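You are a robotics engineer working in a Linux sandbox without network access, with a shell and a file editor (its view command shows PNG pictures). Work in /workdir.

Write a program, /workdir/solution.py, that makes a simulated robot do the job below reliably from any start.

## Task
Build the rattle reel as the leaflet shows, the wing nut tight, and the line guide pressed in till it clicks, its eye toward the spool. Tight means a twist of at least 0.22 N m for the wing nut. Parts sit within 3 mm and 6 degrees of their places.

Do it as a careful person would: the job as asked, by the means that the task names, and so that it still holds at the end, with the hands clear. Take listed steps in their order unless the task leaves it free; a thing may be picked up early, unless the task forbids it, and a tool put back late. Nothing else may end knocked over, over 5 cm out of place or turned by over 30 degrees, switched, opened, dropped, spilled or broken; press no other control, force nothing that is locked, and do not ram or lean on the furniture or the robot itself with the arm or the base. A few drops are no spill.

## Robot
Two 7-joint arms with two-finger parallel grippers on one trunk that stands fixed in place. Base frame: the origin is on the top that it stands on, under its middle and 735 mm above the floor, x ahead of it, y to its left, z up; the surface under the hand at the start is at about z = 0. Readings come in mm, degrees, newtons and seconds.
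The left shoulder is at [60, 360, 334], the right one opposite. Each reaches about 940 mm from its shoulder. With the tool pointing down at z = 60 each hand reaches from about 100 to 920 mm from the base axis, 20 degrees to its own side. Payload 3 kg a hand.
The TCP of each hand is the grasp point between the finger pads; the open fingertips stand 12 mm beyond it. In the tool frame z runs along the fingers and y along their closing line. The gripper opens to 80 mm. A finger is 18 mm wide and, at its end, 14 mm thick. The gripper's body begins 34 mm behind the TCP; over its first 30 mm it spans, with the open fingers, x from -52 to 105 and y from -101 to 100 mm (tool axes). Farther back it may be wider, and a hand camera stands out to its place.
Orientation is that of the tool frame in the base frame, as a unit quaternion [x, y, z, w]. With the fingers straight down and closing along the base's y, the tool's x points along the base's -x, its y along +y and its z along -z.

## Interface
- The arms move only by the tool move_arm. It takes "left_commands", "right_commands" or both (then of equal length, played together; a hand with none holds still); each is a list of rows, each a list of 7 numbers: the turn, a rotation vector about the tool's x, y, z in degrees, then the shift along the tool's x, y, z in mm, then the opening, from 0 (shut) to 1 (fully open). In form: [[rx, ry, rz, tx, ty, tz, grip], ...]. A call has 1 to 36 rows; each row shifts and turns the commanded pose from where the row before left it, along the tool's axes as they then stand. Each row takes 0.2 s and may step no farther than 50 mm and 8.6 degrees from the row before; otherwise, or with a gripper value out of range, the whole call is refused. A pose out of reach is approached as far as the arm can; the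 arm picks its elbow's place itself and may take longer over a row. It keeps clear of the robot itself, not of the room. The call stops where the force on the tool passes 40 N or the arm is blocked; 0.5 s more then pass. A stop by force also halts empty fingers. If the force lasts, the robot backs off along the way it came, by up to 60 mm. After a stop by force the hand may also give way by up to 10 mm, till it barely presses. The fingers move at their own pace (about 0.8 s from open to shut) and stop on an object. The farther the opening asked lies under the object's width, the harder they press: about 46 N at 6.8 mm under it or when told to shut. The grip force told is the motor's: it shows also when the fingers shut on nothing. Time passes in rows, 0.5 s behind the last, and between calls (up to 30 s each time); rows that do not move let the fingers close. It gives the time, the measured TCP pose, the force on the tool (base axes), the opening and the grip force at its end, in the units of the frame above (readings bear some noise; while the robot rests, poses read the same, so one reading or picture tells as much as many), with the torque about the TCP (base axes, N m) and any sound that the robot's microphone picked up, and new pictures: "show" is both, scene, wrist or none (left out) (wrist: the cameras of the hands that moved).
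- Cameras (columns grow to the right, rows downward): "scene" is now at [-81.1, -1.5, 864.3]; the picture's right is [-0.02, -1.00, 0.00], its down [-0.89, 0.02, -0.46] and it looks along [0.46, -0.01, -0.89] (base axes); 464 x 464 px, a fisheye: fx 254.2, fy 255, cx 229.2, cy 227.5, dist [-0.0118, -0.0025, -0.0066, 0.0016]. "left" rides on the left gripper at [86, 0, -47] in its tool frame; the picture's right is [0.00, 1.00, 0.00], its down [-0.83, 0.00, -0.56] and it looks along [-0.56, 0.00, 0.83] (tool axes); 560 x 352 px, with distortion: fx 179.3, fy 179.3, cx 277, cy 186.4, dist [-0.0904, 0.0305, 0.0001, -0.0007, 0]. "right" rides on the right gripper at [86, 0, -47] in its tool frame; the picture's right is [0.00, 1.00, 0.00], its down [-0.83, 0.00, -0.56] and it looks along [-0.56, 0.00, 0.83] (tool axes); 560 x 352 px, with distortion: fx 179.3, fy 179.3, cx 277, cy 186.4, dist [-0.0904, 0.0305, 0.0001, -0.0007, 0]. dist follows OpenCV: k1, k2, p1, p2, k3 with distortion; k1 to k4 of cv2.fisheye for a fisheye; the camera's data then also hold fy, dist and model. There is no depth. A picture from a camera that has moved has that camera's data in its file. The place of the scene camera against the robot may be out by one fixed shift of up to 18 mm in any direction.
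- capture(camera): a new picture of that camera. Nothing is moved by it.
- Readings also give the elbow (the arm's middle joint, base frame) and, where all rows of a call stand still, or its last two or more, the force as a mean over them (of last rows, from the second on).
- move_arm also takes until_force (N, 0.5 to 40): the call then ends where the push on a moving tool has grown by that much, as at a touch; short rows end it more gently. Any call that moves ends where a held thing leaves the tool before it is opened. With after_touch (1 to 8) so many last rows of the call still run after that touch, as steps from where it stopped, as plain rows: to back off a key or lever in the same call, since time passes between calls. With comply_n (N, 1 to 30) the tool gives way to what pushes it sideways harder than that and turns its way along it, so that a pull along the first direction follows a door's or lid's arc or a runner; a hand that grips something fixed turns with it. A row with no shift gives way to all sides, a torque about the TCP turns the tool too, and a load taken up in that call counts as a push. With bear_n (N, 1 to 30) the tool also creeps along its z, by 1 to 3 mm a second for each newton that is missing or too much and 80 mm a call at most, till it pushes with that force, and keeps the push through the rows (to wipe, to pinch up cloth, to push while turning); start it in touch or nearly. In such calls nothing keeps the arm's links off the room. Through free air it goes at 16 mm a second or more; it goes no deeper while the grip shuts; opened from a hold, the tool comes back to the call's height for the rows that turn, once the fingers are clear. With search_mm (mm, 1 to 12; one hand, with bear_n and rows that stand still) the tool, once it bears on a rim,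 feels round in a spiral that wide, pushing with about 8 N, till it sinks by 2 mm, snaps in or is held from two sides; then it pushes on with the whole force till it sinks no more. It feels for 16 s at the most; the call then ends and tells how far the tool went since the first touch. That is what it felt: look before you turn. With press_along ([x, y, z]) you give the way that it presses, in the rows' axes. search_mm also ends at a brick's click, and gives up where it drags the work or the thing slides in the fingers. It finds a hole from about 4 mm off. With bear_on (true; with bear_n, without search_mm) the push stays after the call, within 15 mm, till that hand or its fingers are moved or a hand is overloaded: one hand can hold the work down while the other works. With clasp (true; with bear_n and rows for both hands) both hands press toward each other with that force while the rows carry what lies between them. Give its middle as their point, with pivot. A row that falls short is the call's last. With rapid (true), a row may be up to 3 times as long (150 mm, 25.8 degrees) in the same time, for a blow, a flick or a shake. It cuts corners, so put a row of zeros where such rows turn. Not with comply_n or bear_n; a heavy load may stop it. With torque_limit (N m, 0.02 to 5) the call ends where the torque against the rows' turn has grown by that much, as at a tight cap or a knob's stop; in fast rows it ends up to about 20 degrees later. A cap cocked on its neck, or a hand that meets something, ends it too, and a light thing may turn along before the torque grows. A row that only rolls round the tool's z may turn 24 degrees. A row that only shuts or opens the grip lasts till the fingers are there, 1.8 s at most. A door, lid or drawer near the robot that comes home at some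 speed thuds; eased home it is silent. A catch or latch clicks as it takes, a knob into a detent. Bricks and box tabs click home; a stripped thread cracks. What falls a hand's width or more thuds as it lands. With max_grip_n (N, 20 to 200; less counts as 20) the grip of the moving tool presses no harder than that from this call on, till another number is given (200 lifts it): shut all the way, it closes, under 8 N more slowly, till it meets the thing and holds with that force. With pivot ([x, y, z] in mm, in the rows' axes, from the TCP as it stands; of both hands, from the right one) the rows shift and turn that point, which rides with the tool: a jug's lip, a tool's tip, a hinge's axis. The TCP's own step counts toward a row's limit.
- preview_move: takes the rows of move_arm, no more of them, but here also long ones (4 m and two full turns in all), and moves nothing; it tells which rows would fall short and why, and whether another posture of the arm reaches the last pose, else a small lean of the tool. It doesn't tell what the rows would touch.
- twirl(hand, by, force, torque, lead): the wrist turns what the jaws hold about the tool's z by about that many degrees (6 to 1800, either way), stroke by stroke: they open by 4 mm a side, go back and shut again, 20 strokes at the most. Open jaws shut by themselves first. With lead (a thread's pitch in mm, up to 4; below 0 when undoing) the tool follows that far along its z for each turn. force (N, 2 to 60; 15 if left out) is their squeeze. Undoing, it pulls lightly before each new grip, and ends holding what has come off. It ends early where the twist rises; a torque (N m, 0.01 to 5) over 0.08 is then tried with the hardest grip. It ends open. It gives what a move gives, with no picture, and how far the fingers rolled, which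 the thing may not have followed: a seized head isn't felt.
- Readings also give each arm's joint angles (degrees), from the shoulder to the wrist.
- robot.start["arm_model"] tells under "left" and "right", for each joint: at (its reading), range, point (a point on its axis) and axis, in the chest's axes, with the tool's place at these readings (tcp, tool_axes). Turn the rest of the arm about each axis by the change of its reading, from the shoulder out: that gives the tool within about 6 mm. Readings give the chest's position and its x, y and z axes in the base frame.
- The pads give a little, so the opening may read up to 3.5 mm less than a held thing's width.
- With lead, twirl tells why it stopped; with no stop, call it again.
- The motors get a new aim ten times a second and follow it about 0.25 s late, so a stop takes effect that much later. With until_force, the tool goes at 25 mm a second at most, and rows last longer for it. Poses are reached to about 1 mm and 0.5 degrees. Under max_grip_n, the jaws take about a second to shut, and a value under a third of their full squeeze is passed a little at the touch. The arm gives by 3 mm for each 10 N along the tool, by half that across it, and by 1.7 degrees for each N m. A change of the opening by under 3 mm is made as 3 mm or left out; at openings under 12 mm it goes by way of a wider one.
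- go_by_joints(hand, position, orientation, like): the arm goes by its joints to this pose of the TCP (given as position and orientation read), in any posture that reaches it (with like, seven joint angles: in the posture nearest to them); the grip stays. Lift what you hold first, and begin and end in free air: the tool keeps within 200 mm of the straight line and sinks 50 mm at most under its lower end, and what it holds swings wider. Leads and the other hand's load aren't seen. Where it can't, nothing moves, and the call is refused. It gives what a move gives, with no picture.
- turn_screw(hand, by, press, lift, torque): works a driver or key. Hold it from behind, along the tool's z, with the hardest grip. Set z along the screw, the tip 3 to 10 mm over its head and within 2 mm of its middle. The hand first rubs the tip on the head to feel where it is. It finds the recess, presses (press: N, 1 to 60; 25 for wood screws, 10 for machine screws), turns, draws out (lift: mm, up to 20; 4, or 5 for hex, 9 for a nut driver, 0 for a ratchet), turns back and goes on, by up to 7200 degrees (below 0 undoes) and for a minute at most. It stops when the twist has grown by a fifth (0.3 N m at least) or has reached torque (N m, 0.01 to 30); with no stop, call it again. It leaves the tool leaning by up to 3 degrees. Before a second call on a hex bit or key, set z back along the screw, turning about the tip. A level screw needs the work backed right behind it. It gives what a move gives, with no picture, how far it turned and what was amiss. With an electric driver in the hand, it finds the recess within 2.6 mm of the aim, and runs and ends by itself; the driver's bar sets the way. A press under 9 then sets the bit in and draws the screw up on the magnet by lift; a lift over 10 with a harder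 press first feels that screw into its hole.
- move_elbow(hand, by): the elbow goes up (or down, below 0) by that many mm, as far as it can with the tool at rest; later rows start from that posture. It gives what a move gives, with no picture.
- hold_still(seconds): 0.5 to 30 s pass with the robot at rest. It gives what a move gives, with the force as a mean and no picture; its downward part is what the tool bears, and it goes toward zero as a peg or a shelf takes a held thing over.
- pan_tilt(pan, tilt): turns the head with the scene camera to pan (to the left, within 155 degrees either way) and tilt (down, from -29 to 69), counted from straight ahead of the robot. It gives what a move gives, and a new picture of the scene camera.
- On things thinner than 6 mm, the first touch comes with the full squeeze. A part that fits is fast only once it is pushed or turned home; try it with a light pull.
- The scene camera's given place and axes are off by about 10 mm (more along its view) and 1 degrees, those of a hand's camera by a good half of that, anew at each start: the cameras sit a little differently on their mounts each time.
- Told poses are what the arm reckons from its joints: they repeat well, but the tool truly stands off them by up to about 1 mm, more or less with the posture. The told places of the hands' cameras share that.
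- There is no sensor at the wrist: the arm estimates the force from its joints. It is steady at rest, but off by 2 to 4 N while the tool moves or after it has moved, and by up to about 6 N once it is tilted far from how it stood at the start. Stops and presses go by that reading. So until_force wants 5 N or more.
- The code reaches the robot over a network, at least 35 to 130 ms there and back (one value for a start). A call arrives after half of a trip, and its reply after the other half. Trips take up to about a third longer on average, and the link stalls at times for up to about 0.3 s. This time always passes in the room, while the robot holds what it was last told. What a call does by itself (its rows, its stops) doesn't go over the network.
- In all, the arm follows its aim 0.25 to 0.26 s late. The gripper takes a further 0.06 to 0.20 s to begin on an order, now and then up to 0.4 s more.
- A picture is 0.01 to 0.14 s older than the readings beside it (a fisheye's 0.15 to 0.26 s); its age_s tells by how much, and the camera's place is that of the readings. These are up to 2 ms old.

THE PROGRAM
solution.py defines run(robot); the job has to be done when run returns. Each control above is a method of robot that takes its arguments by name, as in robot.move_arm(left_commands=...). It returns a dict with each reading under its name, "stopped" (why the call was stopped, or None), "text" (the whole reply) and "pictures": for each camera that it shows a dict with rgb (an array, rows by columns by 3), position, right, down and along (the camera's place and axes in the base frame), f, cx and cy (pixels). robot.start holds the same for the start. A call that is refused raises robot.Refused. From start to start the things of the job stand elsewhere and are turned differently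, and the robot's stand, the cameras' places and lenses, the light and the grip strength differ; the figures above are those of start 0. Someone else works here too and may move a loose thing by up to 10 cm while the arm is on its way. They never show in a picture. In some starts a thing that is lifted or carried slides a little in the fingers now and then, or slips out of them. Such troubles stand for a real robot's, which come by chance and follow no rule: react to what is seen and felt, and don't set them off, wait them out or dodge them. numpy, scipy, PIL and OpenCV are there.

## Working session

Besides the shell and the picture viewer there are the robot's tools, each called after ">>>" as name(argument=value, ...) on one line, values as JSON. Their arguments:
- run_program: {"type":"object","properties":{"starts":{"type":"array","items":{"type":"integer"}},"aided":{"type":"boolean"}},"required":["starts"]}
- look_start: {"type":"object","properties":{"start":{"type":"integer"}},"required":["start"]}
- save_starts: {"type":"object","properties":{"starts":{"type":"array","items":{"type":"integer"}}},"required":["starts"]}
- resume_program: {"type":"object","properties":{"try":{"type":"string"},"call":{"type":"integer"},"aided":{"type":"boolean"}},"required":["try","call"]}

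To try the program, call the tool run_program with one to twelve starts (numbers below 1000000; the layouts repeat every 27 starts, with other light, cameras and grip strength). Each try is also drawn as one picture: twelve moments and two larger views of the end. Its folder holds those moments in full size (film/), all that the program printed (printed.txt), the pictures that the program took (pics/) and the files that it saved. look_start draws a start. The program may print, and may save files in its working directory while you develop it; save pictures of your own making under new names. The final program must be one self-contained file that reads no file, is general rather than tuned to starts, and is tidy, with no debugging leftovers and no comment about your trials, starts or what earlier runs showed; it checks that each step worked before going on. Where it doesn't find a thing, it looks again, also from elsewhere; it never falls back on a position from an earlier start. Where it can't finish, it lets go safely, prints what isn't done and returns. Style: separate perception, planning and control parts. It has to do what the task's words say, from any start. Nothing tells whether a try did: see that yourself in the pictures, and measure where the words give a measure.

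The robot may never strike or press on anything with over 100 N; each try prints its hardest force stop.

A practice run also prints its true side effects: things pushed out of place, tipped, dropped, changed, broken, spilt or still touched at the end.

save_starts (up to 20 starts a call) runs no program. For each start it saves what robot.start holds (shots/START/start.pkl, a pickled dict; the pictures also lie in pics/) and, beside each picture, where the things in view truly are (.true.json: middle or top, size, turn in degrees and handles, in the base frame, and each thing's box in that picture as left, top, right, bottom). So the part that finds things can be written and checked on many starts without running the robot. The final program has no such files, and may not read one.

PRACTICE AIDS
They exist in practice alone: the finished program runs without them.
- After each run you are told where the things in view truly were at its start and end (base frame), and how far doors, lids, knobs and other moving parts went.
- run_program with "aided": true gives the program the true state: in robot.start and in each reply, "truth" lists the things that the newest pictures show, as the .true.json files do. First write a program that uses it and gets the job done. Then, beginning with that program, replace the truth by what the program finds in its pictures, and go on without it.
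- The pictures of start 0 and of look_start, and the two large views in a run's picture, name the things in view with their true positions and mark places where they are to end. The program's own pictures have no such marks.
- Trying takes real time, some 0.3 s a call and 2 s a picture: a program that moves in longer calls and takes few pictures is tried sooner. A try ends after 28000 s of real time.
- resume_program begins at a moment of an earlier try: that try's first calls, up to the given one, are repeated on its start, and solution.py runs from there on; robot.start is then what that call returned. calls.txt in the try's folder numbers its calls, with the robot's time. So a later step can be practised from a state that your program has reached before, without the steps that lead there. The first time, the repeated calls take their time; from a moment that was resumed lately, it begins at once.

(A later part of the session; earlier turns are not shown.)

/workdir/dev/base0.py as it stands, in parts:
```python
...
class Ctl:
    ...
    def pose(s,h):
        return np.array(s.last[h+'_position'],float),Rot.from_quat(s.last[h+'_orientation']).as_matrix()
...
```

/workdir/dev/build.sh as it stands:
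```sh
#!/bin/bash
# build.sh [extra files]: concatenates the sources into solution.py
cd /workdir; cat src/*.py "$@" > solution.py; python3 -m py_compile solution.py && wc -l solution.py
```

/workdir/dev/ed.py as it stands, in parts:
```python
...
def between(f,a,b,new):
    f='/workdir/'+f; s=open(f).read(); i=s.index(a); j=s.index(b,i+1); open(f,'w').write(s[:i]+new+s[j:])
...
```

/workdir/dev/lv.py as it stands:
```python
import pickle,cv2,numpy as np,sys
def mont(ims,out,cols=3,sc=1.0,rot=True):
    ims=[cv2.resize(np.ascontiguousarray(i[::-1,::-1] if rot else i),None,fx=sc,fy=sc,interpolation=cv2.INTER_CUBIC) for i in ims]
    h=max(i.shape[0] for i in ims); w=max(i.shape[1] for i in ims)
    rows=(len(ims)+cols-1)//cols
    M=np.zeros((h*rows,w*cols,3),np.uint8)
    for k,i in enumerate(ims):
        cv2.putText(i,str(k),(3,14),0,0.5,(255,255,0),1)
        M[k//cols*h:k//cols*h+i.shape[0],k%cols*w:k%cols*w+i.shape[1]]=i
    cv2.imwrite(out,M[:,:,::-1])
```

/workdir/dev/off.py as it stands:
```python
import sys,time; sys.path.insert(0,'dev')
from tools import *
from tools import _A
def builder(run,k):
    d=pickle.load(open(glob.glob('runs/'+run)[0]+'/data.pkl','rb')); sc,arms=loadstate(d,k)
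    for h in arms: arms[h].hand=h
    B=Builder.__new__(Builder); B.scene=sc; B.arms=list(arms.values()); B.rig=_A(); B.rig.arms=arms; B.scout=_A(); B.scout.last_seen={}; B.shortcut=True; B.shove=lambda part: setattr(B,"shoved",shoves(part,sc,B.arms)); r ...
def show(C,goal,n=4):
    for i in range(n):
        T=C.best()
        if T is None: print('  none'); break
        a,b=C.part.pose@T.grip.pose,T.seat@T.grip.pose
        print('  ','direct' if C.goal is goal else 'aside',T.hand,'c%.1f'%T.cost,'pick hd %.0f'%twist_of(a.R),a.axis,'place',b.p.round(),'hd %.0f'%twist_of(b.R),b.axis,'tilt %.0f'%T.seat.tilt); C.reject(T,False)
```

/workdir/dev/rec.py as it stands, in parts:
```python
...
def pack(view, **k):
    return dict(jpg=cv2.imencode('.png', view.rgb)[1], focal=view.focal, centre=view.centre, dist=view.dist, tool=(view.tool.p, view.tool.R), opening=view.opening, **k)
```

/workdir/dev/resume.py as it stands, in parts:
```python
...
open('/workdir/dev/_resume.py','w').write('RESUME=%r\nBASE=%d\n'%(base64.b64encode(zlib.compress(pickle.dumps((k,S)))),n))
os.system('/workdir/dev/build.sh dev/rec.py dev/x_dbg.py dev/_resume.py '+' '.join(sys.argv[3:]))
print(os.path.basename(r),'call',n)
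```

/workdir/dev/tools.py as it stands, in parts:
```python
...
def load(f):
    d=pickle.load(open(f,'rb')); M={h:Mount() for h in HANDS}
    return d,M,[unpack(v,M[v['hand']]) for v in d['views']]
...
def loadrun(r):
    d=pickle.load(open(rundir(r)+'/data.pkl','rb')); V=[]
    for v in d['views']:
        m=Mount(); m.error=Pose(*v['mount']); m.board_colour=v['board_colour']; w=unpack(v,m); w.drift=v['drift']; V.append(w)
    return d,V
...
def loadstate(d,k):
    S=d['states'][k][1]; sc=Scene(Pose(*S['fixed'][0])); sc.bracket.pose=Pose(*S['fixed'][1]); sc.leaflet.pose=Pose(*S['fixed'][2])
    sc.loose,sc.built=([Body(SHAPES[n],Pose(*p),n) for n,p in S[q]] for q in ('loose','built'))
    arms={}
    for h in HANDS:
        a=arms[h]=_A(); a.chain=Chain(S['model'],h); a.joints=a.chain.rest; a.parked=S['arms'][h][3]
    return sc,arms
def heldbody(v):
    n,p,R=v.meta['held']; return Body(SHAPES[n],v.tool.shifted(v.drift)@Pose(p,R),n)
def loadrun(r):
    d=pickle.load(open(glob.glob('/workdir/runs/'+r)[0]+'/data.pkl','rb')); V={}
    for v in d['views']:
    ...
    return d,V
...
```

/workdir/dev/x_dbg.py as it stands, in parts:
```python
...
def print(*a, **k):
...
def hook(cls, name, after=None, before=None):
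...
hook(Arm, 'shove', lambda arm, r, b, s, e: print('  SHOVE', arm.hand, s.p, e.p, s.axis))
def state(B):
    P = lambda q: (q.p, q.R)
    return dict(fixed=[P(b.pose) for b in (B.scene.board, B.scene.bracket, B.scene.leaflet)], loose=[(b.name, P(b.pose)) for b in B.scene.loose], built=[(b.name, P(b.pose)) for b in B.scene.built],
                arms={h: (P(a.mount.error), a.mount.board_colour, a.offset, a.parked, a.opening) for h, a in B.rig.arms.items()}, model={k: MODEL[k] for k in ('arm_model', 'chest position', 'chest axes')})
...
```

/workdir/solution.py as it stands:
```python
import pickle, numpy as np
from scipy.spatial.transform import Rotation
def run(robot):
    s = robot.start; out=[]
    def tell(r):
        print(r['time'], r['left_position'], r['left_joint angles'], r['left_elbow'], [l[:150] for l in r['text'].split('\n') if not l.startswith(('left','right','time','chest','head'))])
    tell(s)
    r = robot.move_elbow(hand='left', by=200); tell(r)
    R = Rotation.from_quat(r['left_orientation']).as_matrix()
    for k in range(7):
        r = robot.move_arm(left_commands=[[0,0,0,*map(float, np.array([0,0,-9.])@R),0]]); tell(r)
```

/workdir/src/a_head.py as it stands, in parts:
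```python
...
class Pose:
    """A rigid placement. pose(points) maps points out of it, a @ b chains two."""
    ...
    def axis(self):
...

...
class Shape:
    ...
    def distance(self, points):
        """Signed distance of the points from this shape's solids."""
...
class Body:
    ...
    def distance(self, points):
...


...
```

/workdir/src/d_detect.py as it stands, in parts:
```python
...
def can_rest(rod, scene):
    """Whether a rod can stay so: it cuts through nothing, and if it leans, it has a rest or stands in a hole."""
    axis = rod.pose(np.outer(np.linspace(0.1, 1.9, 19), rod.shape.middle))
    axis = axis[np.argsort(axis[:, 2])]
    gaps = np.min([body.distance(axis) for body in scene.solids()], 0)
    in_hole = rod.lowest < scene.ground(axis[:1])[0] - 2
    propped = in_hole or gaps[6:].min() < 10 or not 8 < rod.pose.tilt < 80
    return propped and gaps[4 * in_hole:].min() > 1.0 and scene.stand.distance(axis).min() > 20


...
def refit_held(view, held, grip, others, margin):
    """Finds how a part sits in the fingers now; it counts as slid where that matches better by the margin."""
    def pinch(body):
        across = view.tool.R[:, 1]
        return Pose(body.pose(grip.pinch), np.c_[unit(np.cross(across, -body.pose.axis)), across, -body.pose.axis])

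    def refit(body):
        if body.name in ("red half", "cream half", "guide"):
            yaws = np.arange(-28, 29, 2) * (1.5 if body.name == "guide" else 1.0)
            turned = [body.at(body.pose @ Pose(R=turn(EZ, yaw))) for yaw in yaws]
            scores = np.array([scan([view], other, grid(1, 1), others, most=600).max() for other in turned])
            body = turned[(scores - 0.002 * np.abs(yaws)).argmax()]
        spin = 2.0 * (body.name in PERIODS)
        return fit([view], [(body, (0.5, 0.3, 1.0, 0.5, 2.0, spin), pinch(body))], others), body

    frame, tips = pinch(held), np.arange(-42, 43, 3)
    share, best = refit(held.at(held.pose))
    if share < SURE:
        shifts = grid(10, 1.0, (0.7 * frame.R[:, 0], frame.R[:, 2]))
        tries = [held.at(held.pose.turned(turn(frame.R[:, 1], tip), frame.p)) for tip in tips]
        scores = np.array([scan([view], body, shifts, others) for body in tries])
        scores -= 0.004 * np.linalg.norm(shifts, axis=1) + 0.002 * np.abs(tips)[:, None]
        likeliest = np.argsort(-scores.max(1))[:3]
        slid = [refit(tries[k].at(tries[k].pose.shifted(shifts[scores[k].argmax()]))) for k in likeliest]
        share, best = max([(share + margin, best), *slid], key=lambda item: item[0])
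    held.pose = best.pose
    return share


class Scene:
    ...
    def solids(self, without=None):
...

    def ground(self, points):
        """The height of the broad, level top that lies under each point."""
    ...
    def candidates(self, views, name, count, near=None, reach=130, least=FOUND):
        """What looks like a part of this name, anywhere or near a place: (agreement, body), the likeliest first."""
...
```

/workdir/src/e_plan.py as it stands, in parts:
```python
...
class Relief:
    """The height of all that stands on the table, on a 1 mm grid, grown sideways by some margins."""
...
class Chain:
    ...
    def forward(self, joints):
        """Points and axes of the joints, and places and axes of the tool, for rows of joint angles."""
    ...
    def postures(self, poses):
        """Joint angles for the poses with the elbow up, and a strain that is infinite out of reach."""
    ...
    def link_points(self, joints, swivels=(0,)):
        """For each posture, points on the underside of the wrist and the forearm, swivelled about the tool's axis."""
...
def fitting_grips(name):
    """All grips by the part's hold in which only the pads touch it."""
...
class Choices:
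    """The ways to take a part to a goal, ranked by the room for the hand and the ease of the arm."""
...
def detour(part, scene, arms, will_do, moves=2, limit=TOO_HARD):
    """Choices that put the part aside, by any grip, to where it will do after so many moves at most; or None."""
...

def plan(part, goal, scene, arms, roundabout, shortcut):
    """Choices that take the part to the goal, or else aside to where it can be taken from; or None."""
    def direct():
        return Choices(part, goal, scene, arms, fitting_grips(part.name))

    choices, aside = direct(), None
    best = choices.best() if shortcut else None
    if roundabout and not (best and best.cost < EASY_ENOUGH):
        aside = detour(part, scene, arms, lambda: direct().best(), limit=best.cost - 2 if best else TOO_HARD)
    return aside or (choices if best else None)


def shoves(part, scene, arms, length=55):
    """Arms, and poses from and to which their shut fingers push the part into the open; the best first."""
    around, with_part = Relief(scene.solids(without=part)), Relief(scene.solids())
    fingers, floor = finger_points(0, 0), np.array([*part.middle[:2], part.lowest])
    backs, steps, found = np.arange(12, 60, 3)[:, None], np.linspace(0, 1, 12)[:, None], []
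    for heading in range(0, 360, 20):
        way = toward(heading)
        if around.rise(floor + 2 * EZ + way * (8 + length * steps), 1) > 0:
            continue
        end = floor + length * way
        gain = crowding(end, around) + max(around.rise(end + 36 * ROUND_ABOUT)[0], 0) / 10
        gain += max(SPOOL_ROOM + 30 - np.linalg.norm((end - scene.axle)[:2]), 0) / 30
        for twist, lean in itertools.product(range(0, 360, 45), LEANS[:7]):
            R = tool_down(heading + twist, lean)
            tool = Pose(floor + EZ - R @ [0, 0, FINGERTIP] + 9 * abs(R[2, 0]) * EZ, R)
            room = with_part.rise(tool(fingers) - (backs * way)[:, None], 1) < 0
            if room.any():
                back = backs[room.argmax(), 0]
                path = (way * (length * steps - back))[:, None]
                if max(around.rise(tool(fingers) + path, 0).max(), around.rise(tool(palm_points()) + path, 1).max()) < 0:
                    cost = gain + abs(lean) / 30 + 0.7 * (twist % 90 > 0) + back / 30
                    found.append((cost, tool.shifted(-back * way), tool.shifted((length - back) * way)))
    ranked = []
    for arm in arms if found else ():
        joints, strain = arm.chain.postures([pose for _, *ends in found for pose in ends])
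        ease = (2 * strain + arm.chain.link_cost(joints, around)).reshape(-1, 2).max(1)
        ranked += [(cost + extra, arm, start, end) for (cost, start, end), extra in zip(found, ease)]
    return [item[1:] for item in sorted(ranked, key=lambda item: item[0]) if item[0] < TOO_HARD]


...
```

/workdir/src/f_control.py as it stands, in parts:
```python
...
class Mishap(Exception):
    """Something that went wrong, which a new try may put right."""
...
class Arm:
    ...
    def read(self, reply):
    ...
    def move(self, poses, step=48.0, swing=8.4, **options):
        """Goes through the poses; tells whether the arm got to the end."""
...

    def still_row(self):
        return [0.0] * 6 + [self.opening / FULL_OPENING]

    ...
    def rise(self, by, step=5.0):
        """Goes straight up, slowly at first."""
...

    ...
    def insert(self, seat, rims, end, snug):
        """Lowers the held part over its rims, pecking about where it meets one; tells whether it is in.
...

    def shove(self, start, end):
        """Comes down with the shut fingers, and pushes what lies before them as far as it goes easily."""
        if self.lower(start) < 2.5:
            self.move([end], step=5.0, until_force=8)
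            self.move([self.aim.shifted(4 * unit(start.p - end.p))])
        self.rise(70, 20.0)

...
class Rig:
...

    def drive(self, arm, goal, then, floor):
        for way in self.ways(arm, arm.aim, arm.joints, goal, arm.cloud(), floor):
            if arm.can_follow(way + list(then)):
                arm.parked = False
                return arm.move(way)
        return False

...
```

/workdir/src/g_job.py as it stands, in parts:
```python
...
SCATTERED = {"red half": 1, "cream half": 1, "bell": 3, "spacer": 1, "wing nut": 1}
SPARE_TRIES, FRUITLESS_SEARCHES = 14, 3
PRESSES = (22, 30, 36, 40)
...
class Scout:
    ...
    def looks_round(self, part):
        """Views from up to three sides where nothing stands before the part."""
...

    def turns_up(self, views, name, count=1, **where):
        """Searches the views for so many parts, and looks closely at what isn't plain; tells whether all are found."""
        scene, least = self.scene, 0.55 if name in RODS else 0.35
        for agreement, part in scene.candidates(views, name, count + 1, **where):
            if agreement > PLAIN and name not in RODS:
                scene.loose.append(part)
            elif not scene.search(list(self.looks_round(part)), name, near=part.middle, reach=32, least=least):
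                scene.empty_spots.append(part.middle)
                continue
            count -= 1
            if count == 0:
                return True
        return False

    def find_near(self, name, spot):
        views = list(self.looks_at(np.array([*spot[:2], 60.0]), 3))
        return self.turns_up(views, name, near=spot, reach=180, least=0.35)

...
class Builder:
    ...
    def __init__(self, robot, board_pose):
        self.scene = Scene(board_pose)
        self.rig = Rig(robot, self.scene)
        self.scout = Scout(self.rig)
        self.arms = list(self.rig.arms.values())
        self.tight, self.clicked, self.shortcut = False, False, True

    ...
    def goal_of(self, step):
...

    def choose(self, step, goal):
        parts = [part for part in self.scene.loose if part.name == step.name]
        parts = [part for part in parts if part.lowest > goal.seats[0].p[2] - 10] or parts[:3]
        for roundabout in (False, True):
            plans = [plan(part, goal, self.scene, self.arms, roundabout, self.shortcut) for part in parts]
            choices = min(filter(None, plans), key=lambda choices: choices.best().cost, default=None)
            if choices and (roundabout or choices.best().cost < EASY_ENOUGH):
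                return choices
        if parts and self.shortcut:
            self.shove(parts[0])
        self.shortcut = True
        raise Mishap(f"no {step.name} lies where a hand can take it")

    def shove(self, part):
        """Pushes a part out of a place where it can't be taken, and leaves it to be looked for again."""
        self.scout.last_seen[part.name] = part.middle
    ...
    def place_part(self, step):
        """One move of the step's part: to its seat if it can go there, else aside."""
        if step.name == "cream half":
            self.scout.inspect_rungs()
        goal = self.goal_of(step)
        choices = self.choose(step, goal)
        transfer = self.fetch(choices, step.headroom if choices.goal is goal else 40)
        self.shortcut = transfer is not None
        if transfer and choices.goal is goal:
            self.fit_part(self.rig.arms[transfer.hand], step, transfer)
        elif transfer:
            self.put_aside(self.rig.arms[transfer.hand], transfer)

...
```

>>> resume_program(try="049_start112", call=294)

```text
start 112: the program ran to its end; ended at 779 s after 8 calls; force stops 0; side effects: reel bushing is still touched; picture: runs/051_start112/film.png
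truly, at the start (base frame, mm): spool bushing middle [377.0, -111.0, 47.0], turned -45.0 degrees; red spool half middle [168.0, -266.0, 29.0], turned -48.0 degrees; cream spool half middle [267.0, -8.0, 24.0], turned 48.0 degrees; reel bell middle [619.0, -227.0, 9.0], turned 103.0 degrees; reel bell middle [395.0, -190.0, 21.0], turned 75.0 degrees; reel bell middle [523.0, -182.0, 21.0], turned 110.0 degrees; spool rung middle [451.0, -249.0, 42.0], turned -45.0 degrees; spool rung middle [487.0, -284.0, 42.0], turned -45.0 degrees; spool rung middle [522.0, -320.0, 42.0], turned -45.0 degrees; spool rung middle [490.0, -210.0, 42.0], turned -45.0 degrees; spool rung middle [525.0, -245.0, 42.0], turned -45.0 degrees; spool rung middle [561.0, -281.0, 42.0], turned -45.0 degrees; drag washer middle [419.0, -153.0, 22.0], turned -45.0 degrees; wing nut middle [205.0, -109.0, 22.0], turned 167.0 degrees; line guide middle [430.0, -411.0, 49.0], turned -45.0 degrees; reel leaflet middle [496.0, 23.0, 133.0], turned -46.0 degrees
truly, at the end (base frame, mm): spool spacer middle [304.0, -215.0, 37.0], turned 58.0 degrees; spool bushing middle [106.0, -87.0, 57.0], turned -77.0 degrees; red spool half middle [168.0, -266.0, 29.0], turned -48.0 degrees; cream spool half middle [267.0, -8.0, 24.0], turned 48.0 degrees; reel bell middle [619.0, -227.0, 9.0], turned 103.0 degrees; reel bell middle [353.0, -124.0, 21.0], turned 74.0 degrees; reel bell middle [523.0, -182.0, 21.0], turned 110.0 degrees; spool rung middle [451.0, -249.0, 42.0], turned -45.0 degrees; spool rung middle [487.0, -284.0, 42.0], turned -45.0 degrees; spool rung middle [522.0, -320.0, 42.0], turned -45.0 degrees; spool rung middle [490.0, -210.0, 42.0], turned -45.0 degrees; spool rung middle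 [525.0, -245.0, 42.0], turned -45.0 degrees; spool rung middle [561.0, -281.0, 42.0], turned -45.0 degrees; drag washer middle [419.0, -153.0, 22.0], turned -45.0 degrees; wing nut middle [205.0, -109.0, 22.0], turned 167.0 degrees; line guide middle [430.0, -411.0, 49.0], turned -45.0 degrees
770.6 [111.3, -99.0, 149.9] [0.5, 73.8, 77.2, 118.2, -27.1, 79.7, -78.9] [368.1, 277.0, 405.0] []
773.0 [111.0, -99.6, 151.1] [54.8, 25.0, 16.2, 117.9, 28.4, 80.6, -123.8] [159.1, 179.0, 587.1] []
773.8 [111.2, -99.4, 141.4] [54.7, 26.1, 16.3, 117.9, 28.2, 79.6, -124.2] [162.0, 175.1, 583.0] []
774.6 [111.1, -99.3, 132.3] [54.8, 27.2, 16.3, 117.8, 28.0, 78.7, -124.5] [164.7, 171.0, 578.9] []
775.5 [111.0, -99.6, 123.5] [54.8, 28.3, 16.3, 117.6, 27.8, 77.8, -124.7] [167.8, 167.0, 575.0] []
776.3 [111.1, -99.3, 114.3] [54.9, 29.5, 16.3, 117.5, 27.6, 76.9, -125.0] [169.9, 163.1, 570.0] []
777.1 [111.1, -99.5, 105.6] [54.9, 30.6, 16.3, 117.3, 27.4, 76.0, -125.3] [173.0, 158.9, 566.0] []
778.0 [111.0, -99.3, 96.9] [55.0, 31.7, 16.3, 117.1, 27.3, 75.2, -125.6] [175.1, 156.1, 560.9] []
778.8 [111.0, -99.2, 87.7] [55.0, 32.9, 16.3, 116.8, 27.1, 74.3, -125.9] [177.9, 152.0, 556.0] []
```

```bash
cd /workdir && dev/build.sh && sed -n 90,120p dev/tools.py; cat dev/ed.py; cat > dev/t.py <<'EOF'
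from off import *
st=pickle.load(open('shots/4/start.pkl','rb'))
for run in ['048_start143','048_start139','048_start144','046_start147','046_start156','046_start158']:
    d=pickle.load(open('runs/'+run+'/data.pkl','rb')); sc,arms=loadstate(d,0); rel=Relief([sc.leaflet,sc.board,sc.bracket])
    out=[]
    for h,p,q,j,rows,text in d['previews']:
        ch=arms[h].chain; P=Pose(p,Rotation.from_quat(q).as_matrix()); j=np.array([j]); j0=ch.postures([P])[0]
        out.append((ch.forward(j0)[0][0,3,2]-ch.forward(j)[0][0,3,2], rel.rise(ch.link_points(j),-1)[0], rel.rise(ch.link_points(j0),-1)[0],p[2],j[0,2]))
    out=np.array(out); print(run,len(out),'elbow lower pct',np.percentile(out[:,0],[50,75,90,100]),'rise pct',np.percentile(out[:,1],[50,75,90,100]), 'j3',np.percentile(abs(out[:,4]),[50,75,90,100]))
    print(np.unique(out[(out[:,1]>-60)|(out[:,0]>100)].round(),axis=0)[:12].tolist())
EOF
python3 -c "import sys,os;sys.path.insert(0,'dev');exec(open('dev/t.py').read())"
```

```text
2439 solution.py
        m=Mount(); m.error=Pose(*v['mount']); m.board_colour=v['board_colour']; w=unpack(v,m); w.drift=v['drift']; V.append(w)
    return d,V
class _A: pass
def loadstate(d,k):
    S=d['states'][k][1]; sc=Scene(Pose(*S['fixed'][0])); sc.bracket.pose=Pose(*S['fixed'][1]); sc.leaflet.pose=Pose(*S['fixed'][2])
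    sc.loose,sc.built=([Body(SHAPES[n],Pose(*p),n) for n,p in S[q]] for q in ('loose','built'))
    arms={}
    for h in HANDS:
        a=arms[h]=_A(); a.chain=Chain(S['model'],h); a.joints=a.chain.rest; a.parked=S['arms'][h][3]
    return sc,arms
def heldbody(v):
    n,p,R=v.meta['held']; return Body(SHAPES[n],v.tool.shifted(v.drift)@Pose(p,R),n)
def loadrun(r):
    d=pickle.load(open(glob.glob('/workdir/runs/'+r)[0]+'/data.pkl','rb')); V={}
    for v in d['views']:
        m=Mount(); m.error=Pose(*v['mount']); m.board_colour=v['board_colour']; w=unpack(v,m); w.drift=v['drift']; V[v['n']]=w
    return d,V
def save(ims,cols,name='/tmp/o.png'):
    h,w=max(i.shape[0] for i in ims),max(i.shape[1] for i in ims); rows=-(-len(ims)//cols); M=np.zeros((h*rows,w*cols,3),np.uint8)
    for k,i in enumerate(ims): M[k//cols*h:k//cols*h+i.shape[0],k%cols*w:k%cols*w+i.shape[1]]=i
    cv2.imwrite(name,M[:,:,::-1])
def sub(f,a,b):
    f='/workdir/'+f; s=open(f).read(); assert s.count(a)==1,(f,a,s.count(a)); open(f,'w').write(s.replace(a,b))
def between(f,a,b,new):
    f='/workdir/'+f; s=open(f).read(); i=s.index(a); j=s.index(b,i+1); open(f,'w').write(s[:i]+new+s[j:])
K,C,D,P,F,G=['src/%s.py'%n for n in ('b_kit','c_vision','d_detect','e_plan','f_control','g_job')]
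048_start143 149 elbow lower pct [18.61 28.13 42.48 96.72] rise pct [-180.65 -134.59 -108.49  -41.04] j3 [ 50.9 135.  144.  160. ]
[[22.0, -41.0, -41.0, 43.0, 33.0]]
048_start139 117 elbow lower pct [ 8.11 18.55 23.6  64.09] rise pct [-210.35 -171.46 -143.01  -81.82] j3 [ 27.6   40.3   54.62 107.1 ]
[]
048_start144 112 elbow lower pct [ 4.62 16.19 20.23 35.43] rise pct [-208.27 -176.11 -145.14  -82.47] j3 [25.7  33.52 45.36 54.3 ]
[]
046_start147 87 elbow lower pct [ 3.28  7.41 14.31 81.53] rise pct [-202.97 -170.62 -138.36  -80.33] j3 [16.5  28.75 36.94 69.6 ]
[]
046_start156 127 elbow lower pct [19.52 26.31 43.4  67.95] rise pct [-182.31 -159.86 -114.52  -49.42] j3 [ 56.  140.8 141.  148.8]
[[10.0, -49.0, -52.0, 55.0, 21.0], [65.0, -58.0, -160.0, 40.0, 53.0]]
046_start158 102 elbow lower pct [ 1.81  4.37 10.37 39.36] rise pct [-197.43 -167.75 -132.26  -74.51] j3 [16.8  25.8  35.46 44.1 ]
[]
```

```bash
cd /workdir && rm -rf dev/src_bak4 && cp -r src dev/src_bak4 && cat > /tmp/e.py <<'EOF'
import sys; sys.path.insert(0,'dev'); from ed import *
sub(D,'''    in_hole = rod.lowest < scene.ground(axis[:1])[0] - 2
''','''    in_hole = scene.ground(axis[:1])[0] > max(rod.lowest + 2, BOARD_TOP + 5)
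''')
sub(D,'''    return propped and gaps[4 * in_hole:].min() > 1.0 and scene.stand.distance(axis).min() > 20
''','''    return propped and gaps[4 * in_hole:].min() > 1.0 and rod.lowest > -3 and scene.stand.distance(axis).min() > 20
''')
sub(D,'''        share, best = max([(share + margin, best), *slid], key=lambda item: item[0])
''','''        share, best = max([(share + margin, best), *slid],
                          key=lambda item: item[0] - 0.02 * np.linalg.norm(item[1].pose(grip.pinch) - frame.p))
''')
between(G,'    def turns_up(','    def find_near(','''    def look_closely(self, part):
        """Takes what a near look finds round this candidate into the scene; a faint rod has to show the same pose."""
        views = list(self.looks_round(part))
        for agreement, seen in self.scene.candidates(views, part.name, 1, near=part.middle, reach=32, least=0.35):
            same = np.linalg.norm(seen.middle - part.middle) < 2.5 and abs(seen.pose.axis @ part.pose.axis) > 0.995
            if part.name not in RODS or agreement > SURE or same:
                self.scene.loose.append(seen)
                return True
        self.scene.empty_spots.append(part.middle)
        return False

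    def turns_up(self, views, name, count=1, **where):
        """Searches the views for so many parts, and looks closely at what isn't plain; tells whether all are found."""
        for agreement, part in self.scene.candidates(views, name, count + 1, **where):
            if agreement > PLAIN and name not in RODS:
                self.scene.loose.append(part)
            elif not self.look_closely(part):
                continue
            count -= 1
            if count == 0:
                return True
        return False

''')
between(P,'def plan(','def shoves(','''def plan(part, goal, scene, arms, roundabout, balked):
    """Choices that take the part to the goal, or else aside to where it can be taken from; or None.

    balked says that the arms couldn't follow the direct way, which then comes last.
    """
    def direct():
        return Choices(part, goal, scene, arms, fitting_grips(part.name))

    choices, aside = direct(), None
    best = choices.best()
    cost = best.cost if best and not balked else np.inf
    if roundabout and cost >= EASY_ENOUGH:
        aside = detour(part, scene, arms, lambda: direct().best(), limit=min(cost - 2, TOO_HARD))
    return aside or (choices if best and (roundabout or not balked) else None)


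''')
sub(G,"self.tight, self.clicked, self.shortcut = False, False, True","self.tight, self.clicked, self.balks = False, False, Counter()")
between(G,'    def choose(','    def shove(','''    def choose(self, step, goal):
        """Choices for one of the step's parts; a part that no hand can get at is pushed out of its place."""
        parts = sorted((part for part in self.scene.loose if part.name == step.name), key=lambda part: self.balks[part])
        parts = [part for part in parts if part.lowest > goal.seats[0].p[2] - 10] or parts[:3]
        for roundabout in (False, True):
            plans = [plan(part, goal, self.scene, self.arms, roundabout, balked=self.balks[part] == 1)
                     for part in parts if self.balks[part] < MOST_BALKS]
            choices = min(filter(None, plans), key=lambda way: way.best().cost + 5 * self.balks[way.part], default=None)
            if choices and (roundabout or choices.best().cost < EASY_ENOUGH):
                return choices
        if parts:
            self.shove(parts[0])
        raise Mishap(f"no {step.name} lies where a hand can take it")

''')
sub(G,"        self.shortcut = transfer is not None\n","        self.balks[choices.part] += transfer is None\n")
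sub(G,"SPARE_TRIES, FRUITLESS_SEARCHES = 14, 3","SPARE_TRIES, FRUITLESS_SEARCHES, MOST_BALKS = 14, 3, 3")
sub(F,'''                return arm.move(way)
''','''                return arm.move(way[:-1]) and arm.spare_forearm(relief) and arm.move(way[-1:])
''')
sub(F,'''    def drive(self, arm, goal, then, floor):
''','''    def drive(self, arm, goal, then, floor):
        relief = Relief(self.scene.solids())
''')
sub(F,'''    def still_row(self):
''','''    def spare_forearm(self, relief):
        """Lifts an elbow that has sunk, if the forearm would near things as the hand goes down; False on a stop."""
        postures = np.vstack([self.chain.postures([self.pose])[0], self.joints])
        upright_elbow, elbow = self.chain.forward(postures)[0][:, 3, 2]
        if elbow < upright_elbow - 40 and relief.rise(self.chain.link_points(postures), -1)[1] > -self.pose.p[2]:
            self.read(self.robot.move_elbow(hand=self.hand, by=float(upright_elbow - elbow)))
            self.aim = self.pose
        return not self.reply["stopped"]

    def still_row(self):
''')
sub('dev/off.py','B.shortcut=True','B.balks=Counter()')
sub('dev/x_dbg.py',"def state(B):","hook(Arm, 'spare_forearm', lambda arm, r, b, rel: arm.robot.n > b[0] and print('  ELBOW', arm.hand, arm.pose.p, b[1], arm.joints, r), lambda arm, rel: (arm.robot.n, arm.joints))\ndef state(B):")
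sub('dev/rec.py',"cv2.imencode('.png', view.rgb)[1]","cv2.imencode('.jpg', view.rgb, [cv2.IMWRITE_JPEG_QUALITY, 99, cv2.IMWRITE_JPEG_SAMPLING_FACTOR, cv2.IMWRITE_JPEG_SAMPLING_FACTOR_444])[1]")
EOF
python3 /tmp/e.py; python3 -c "
import cv2,numpy as np,pickle
im=pickle.load(open('/workdir/shots/4/start.pkl','rb'))['pictures']['left']['rgb'][:,:,:3].copy()
j=cv2.imencode('.jpg', im, [cv2.IMWRITE_JPEG_QUALITY, 99, cv2.IMWRITE_JPEG_SAMPLING_FACTOR, cv2.IMWRITE_JPEG_SAMPLING_FACTOR_444])[1]; print(len(j),len(cv2.imencode('.png',im)[1]),np.abs(cv2.imdecode(j,1)-im.astype(float)).mean())"; dev/build.sh; python3 -m pyflakes solution.py; grep -n "def arm_move\|def move" src/f_control.py
```

```text
197602 348329 0.721973079004329
2464 solution.py
61:    def move(self, poses, step=48.0, swing=8.4, **options):
python3.13: No module named pyflakes
```

```bash
cd /workdir && cat > /tmp/e.py <<'EOF'
import sys; sys.path.insert(0,'dev'); from ed import *
sub('dev/rec.py',"cv2.imencode('.jpg', view.rgb, [cv2.IMWRITE_JPEG_QUALITY, 99, cv2.IMWRITE_JPEG_SAMPLING_FACTOR, cv2.IMWRITE_JPEG_SAMPLING_FACTOR_444])[1]","cv2.imencode('.png', view.rgb)[1]")
sub(F,"        relief = Relief(self.scene.solids())\n        for way in self.ways","        for way in self.ways")
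sub(F,"arm.spare_forearm(relief)","arm.spare_forearm(self.scene.solids())")
sub(F,"def spare_forearm(self, relief):","def spare_forearm(self, things):")
sub(F,"and relief.rise(self.chain.link_points(postures), -1)[1]","and Relief(things).rise(self.chain.link_points(postures), -1)[1]")
EOF
python3 /tmp/e.py; dev/build.sh dev/rec.py dev/x_dbg.py; cat > dev/t.py <<'EOF'
from off import *
B=builder('048_start143',3); step=STEPS[3]; goal=B.goal_of(step); t=time.time(); C=B.choose(step,goal); print(time.time()-t); show(C,goal,2)
for p in B.scene.loose: B.balks[p]=1
C=B.choose(step,goal); print(time.time()-t); show(C,goal,2)
for p in B.scene.loose: B.balks[p]=3
try: C=B.choose(step,goal)
except Mishap as m: print(m,len(B.shoved))
d,V=loadrun('048_start143'); v=[v for v in V.values() if v.meta['held'] and v.meta['held'][0]=='rung'][0]
h=heldbody(v); print(refit_held(v,h,fitting_grips('rung')[0],B.scene.solids(),0.25))
EOF
python3 -c "import sys,os;sys.path.insert(0,'dev');exec(open('dev/t.py').read())"
```

```text
2582 solution.py
25.676344394683838
   aside right c0.6 pick hd 48 [ 0.  0. -1.] place [299. -47.  29.] hd 75 [ 0.  0. -1.] tilt 0
   aside left c1.4 pick hd 48 [ 0.  0. -1.] place [299. -47.  29.] hd -15 [ 0.  0. -1.] tilt 0
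50.313865423202515
   aside right c0.6 pick hd 48 [ 0.  0. -1.] place [299. -47.  29.] hd 75 [ 0.  0. -1.] tilt 0
   aside left c1.4 pick hd 48 [ 0.  0. -1.] place [299. -47.  29.] hd -15 [ 0.  0. -1.] tilt 0
no bell lies where a hand can take it 245
0.7811910510063171
```

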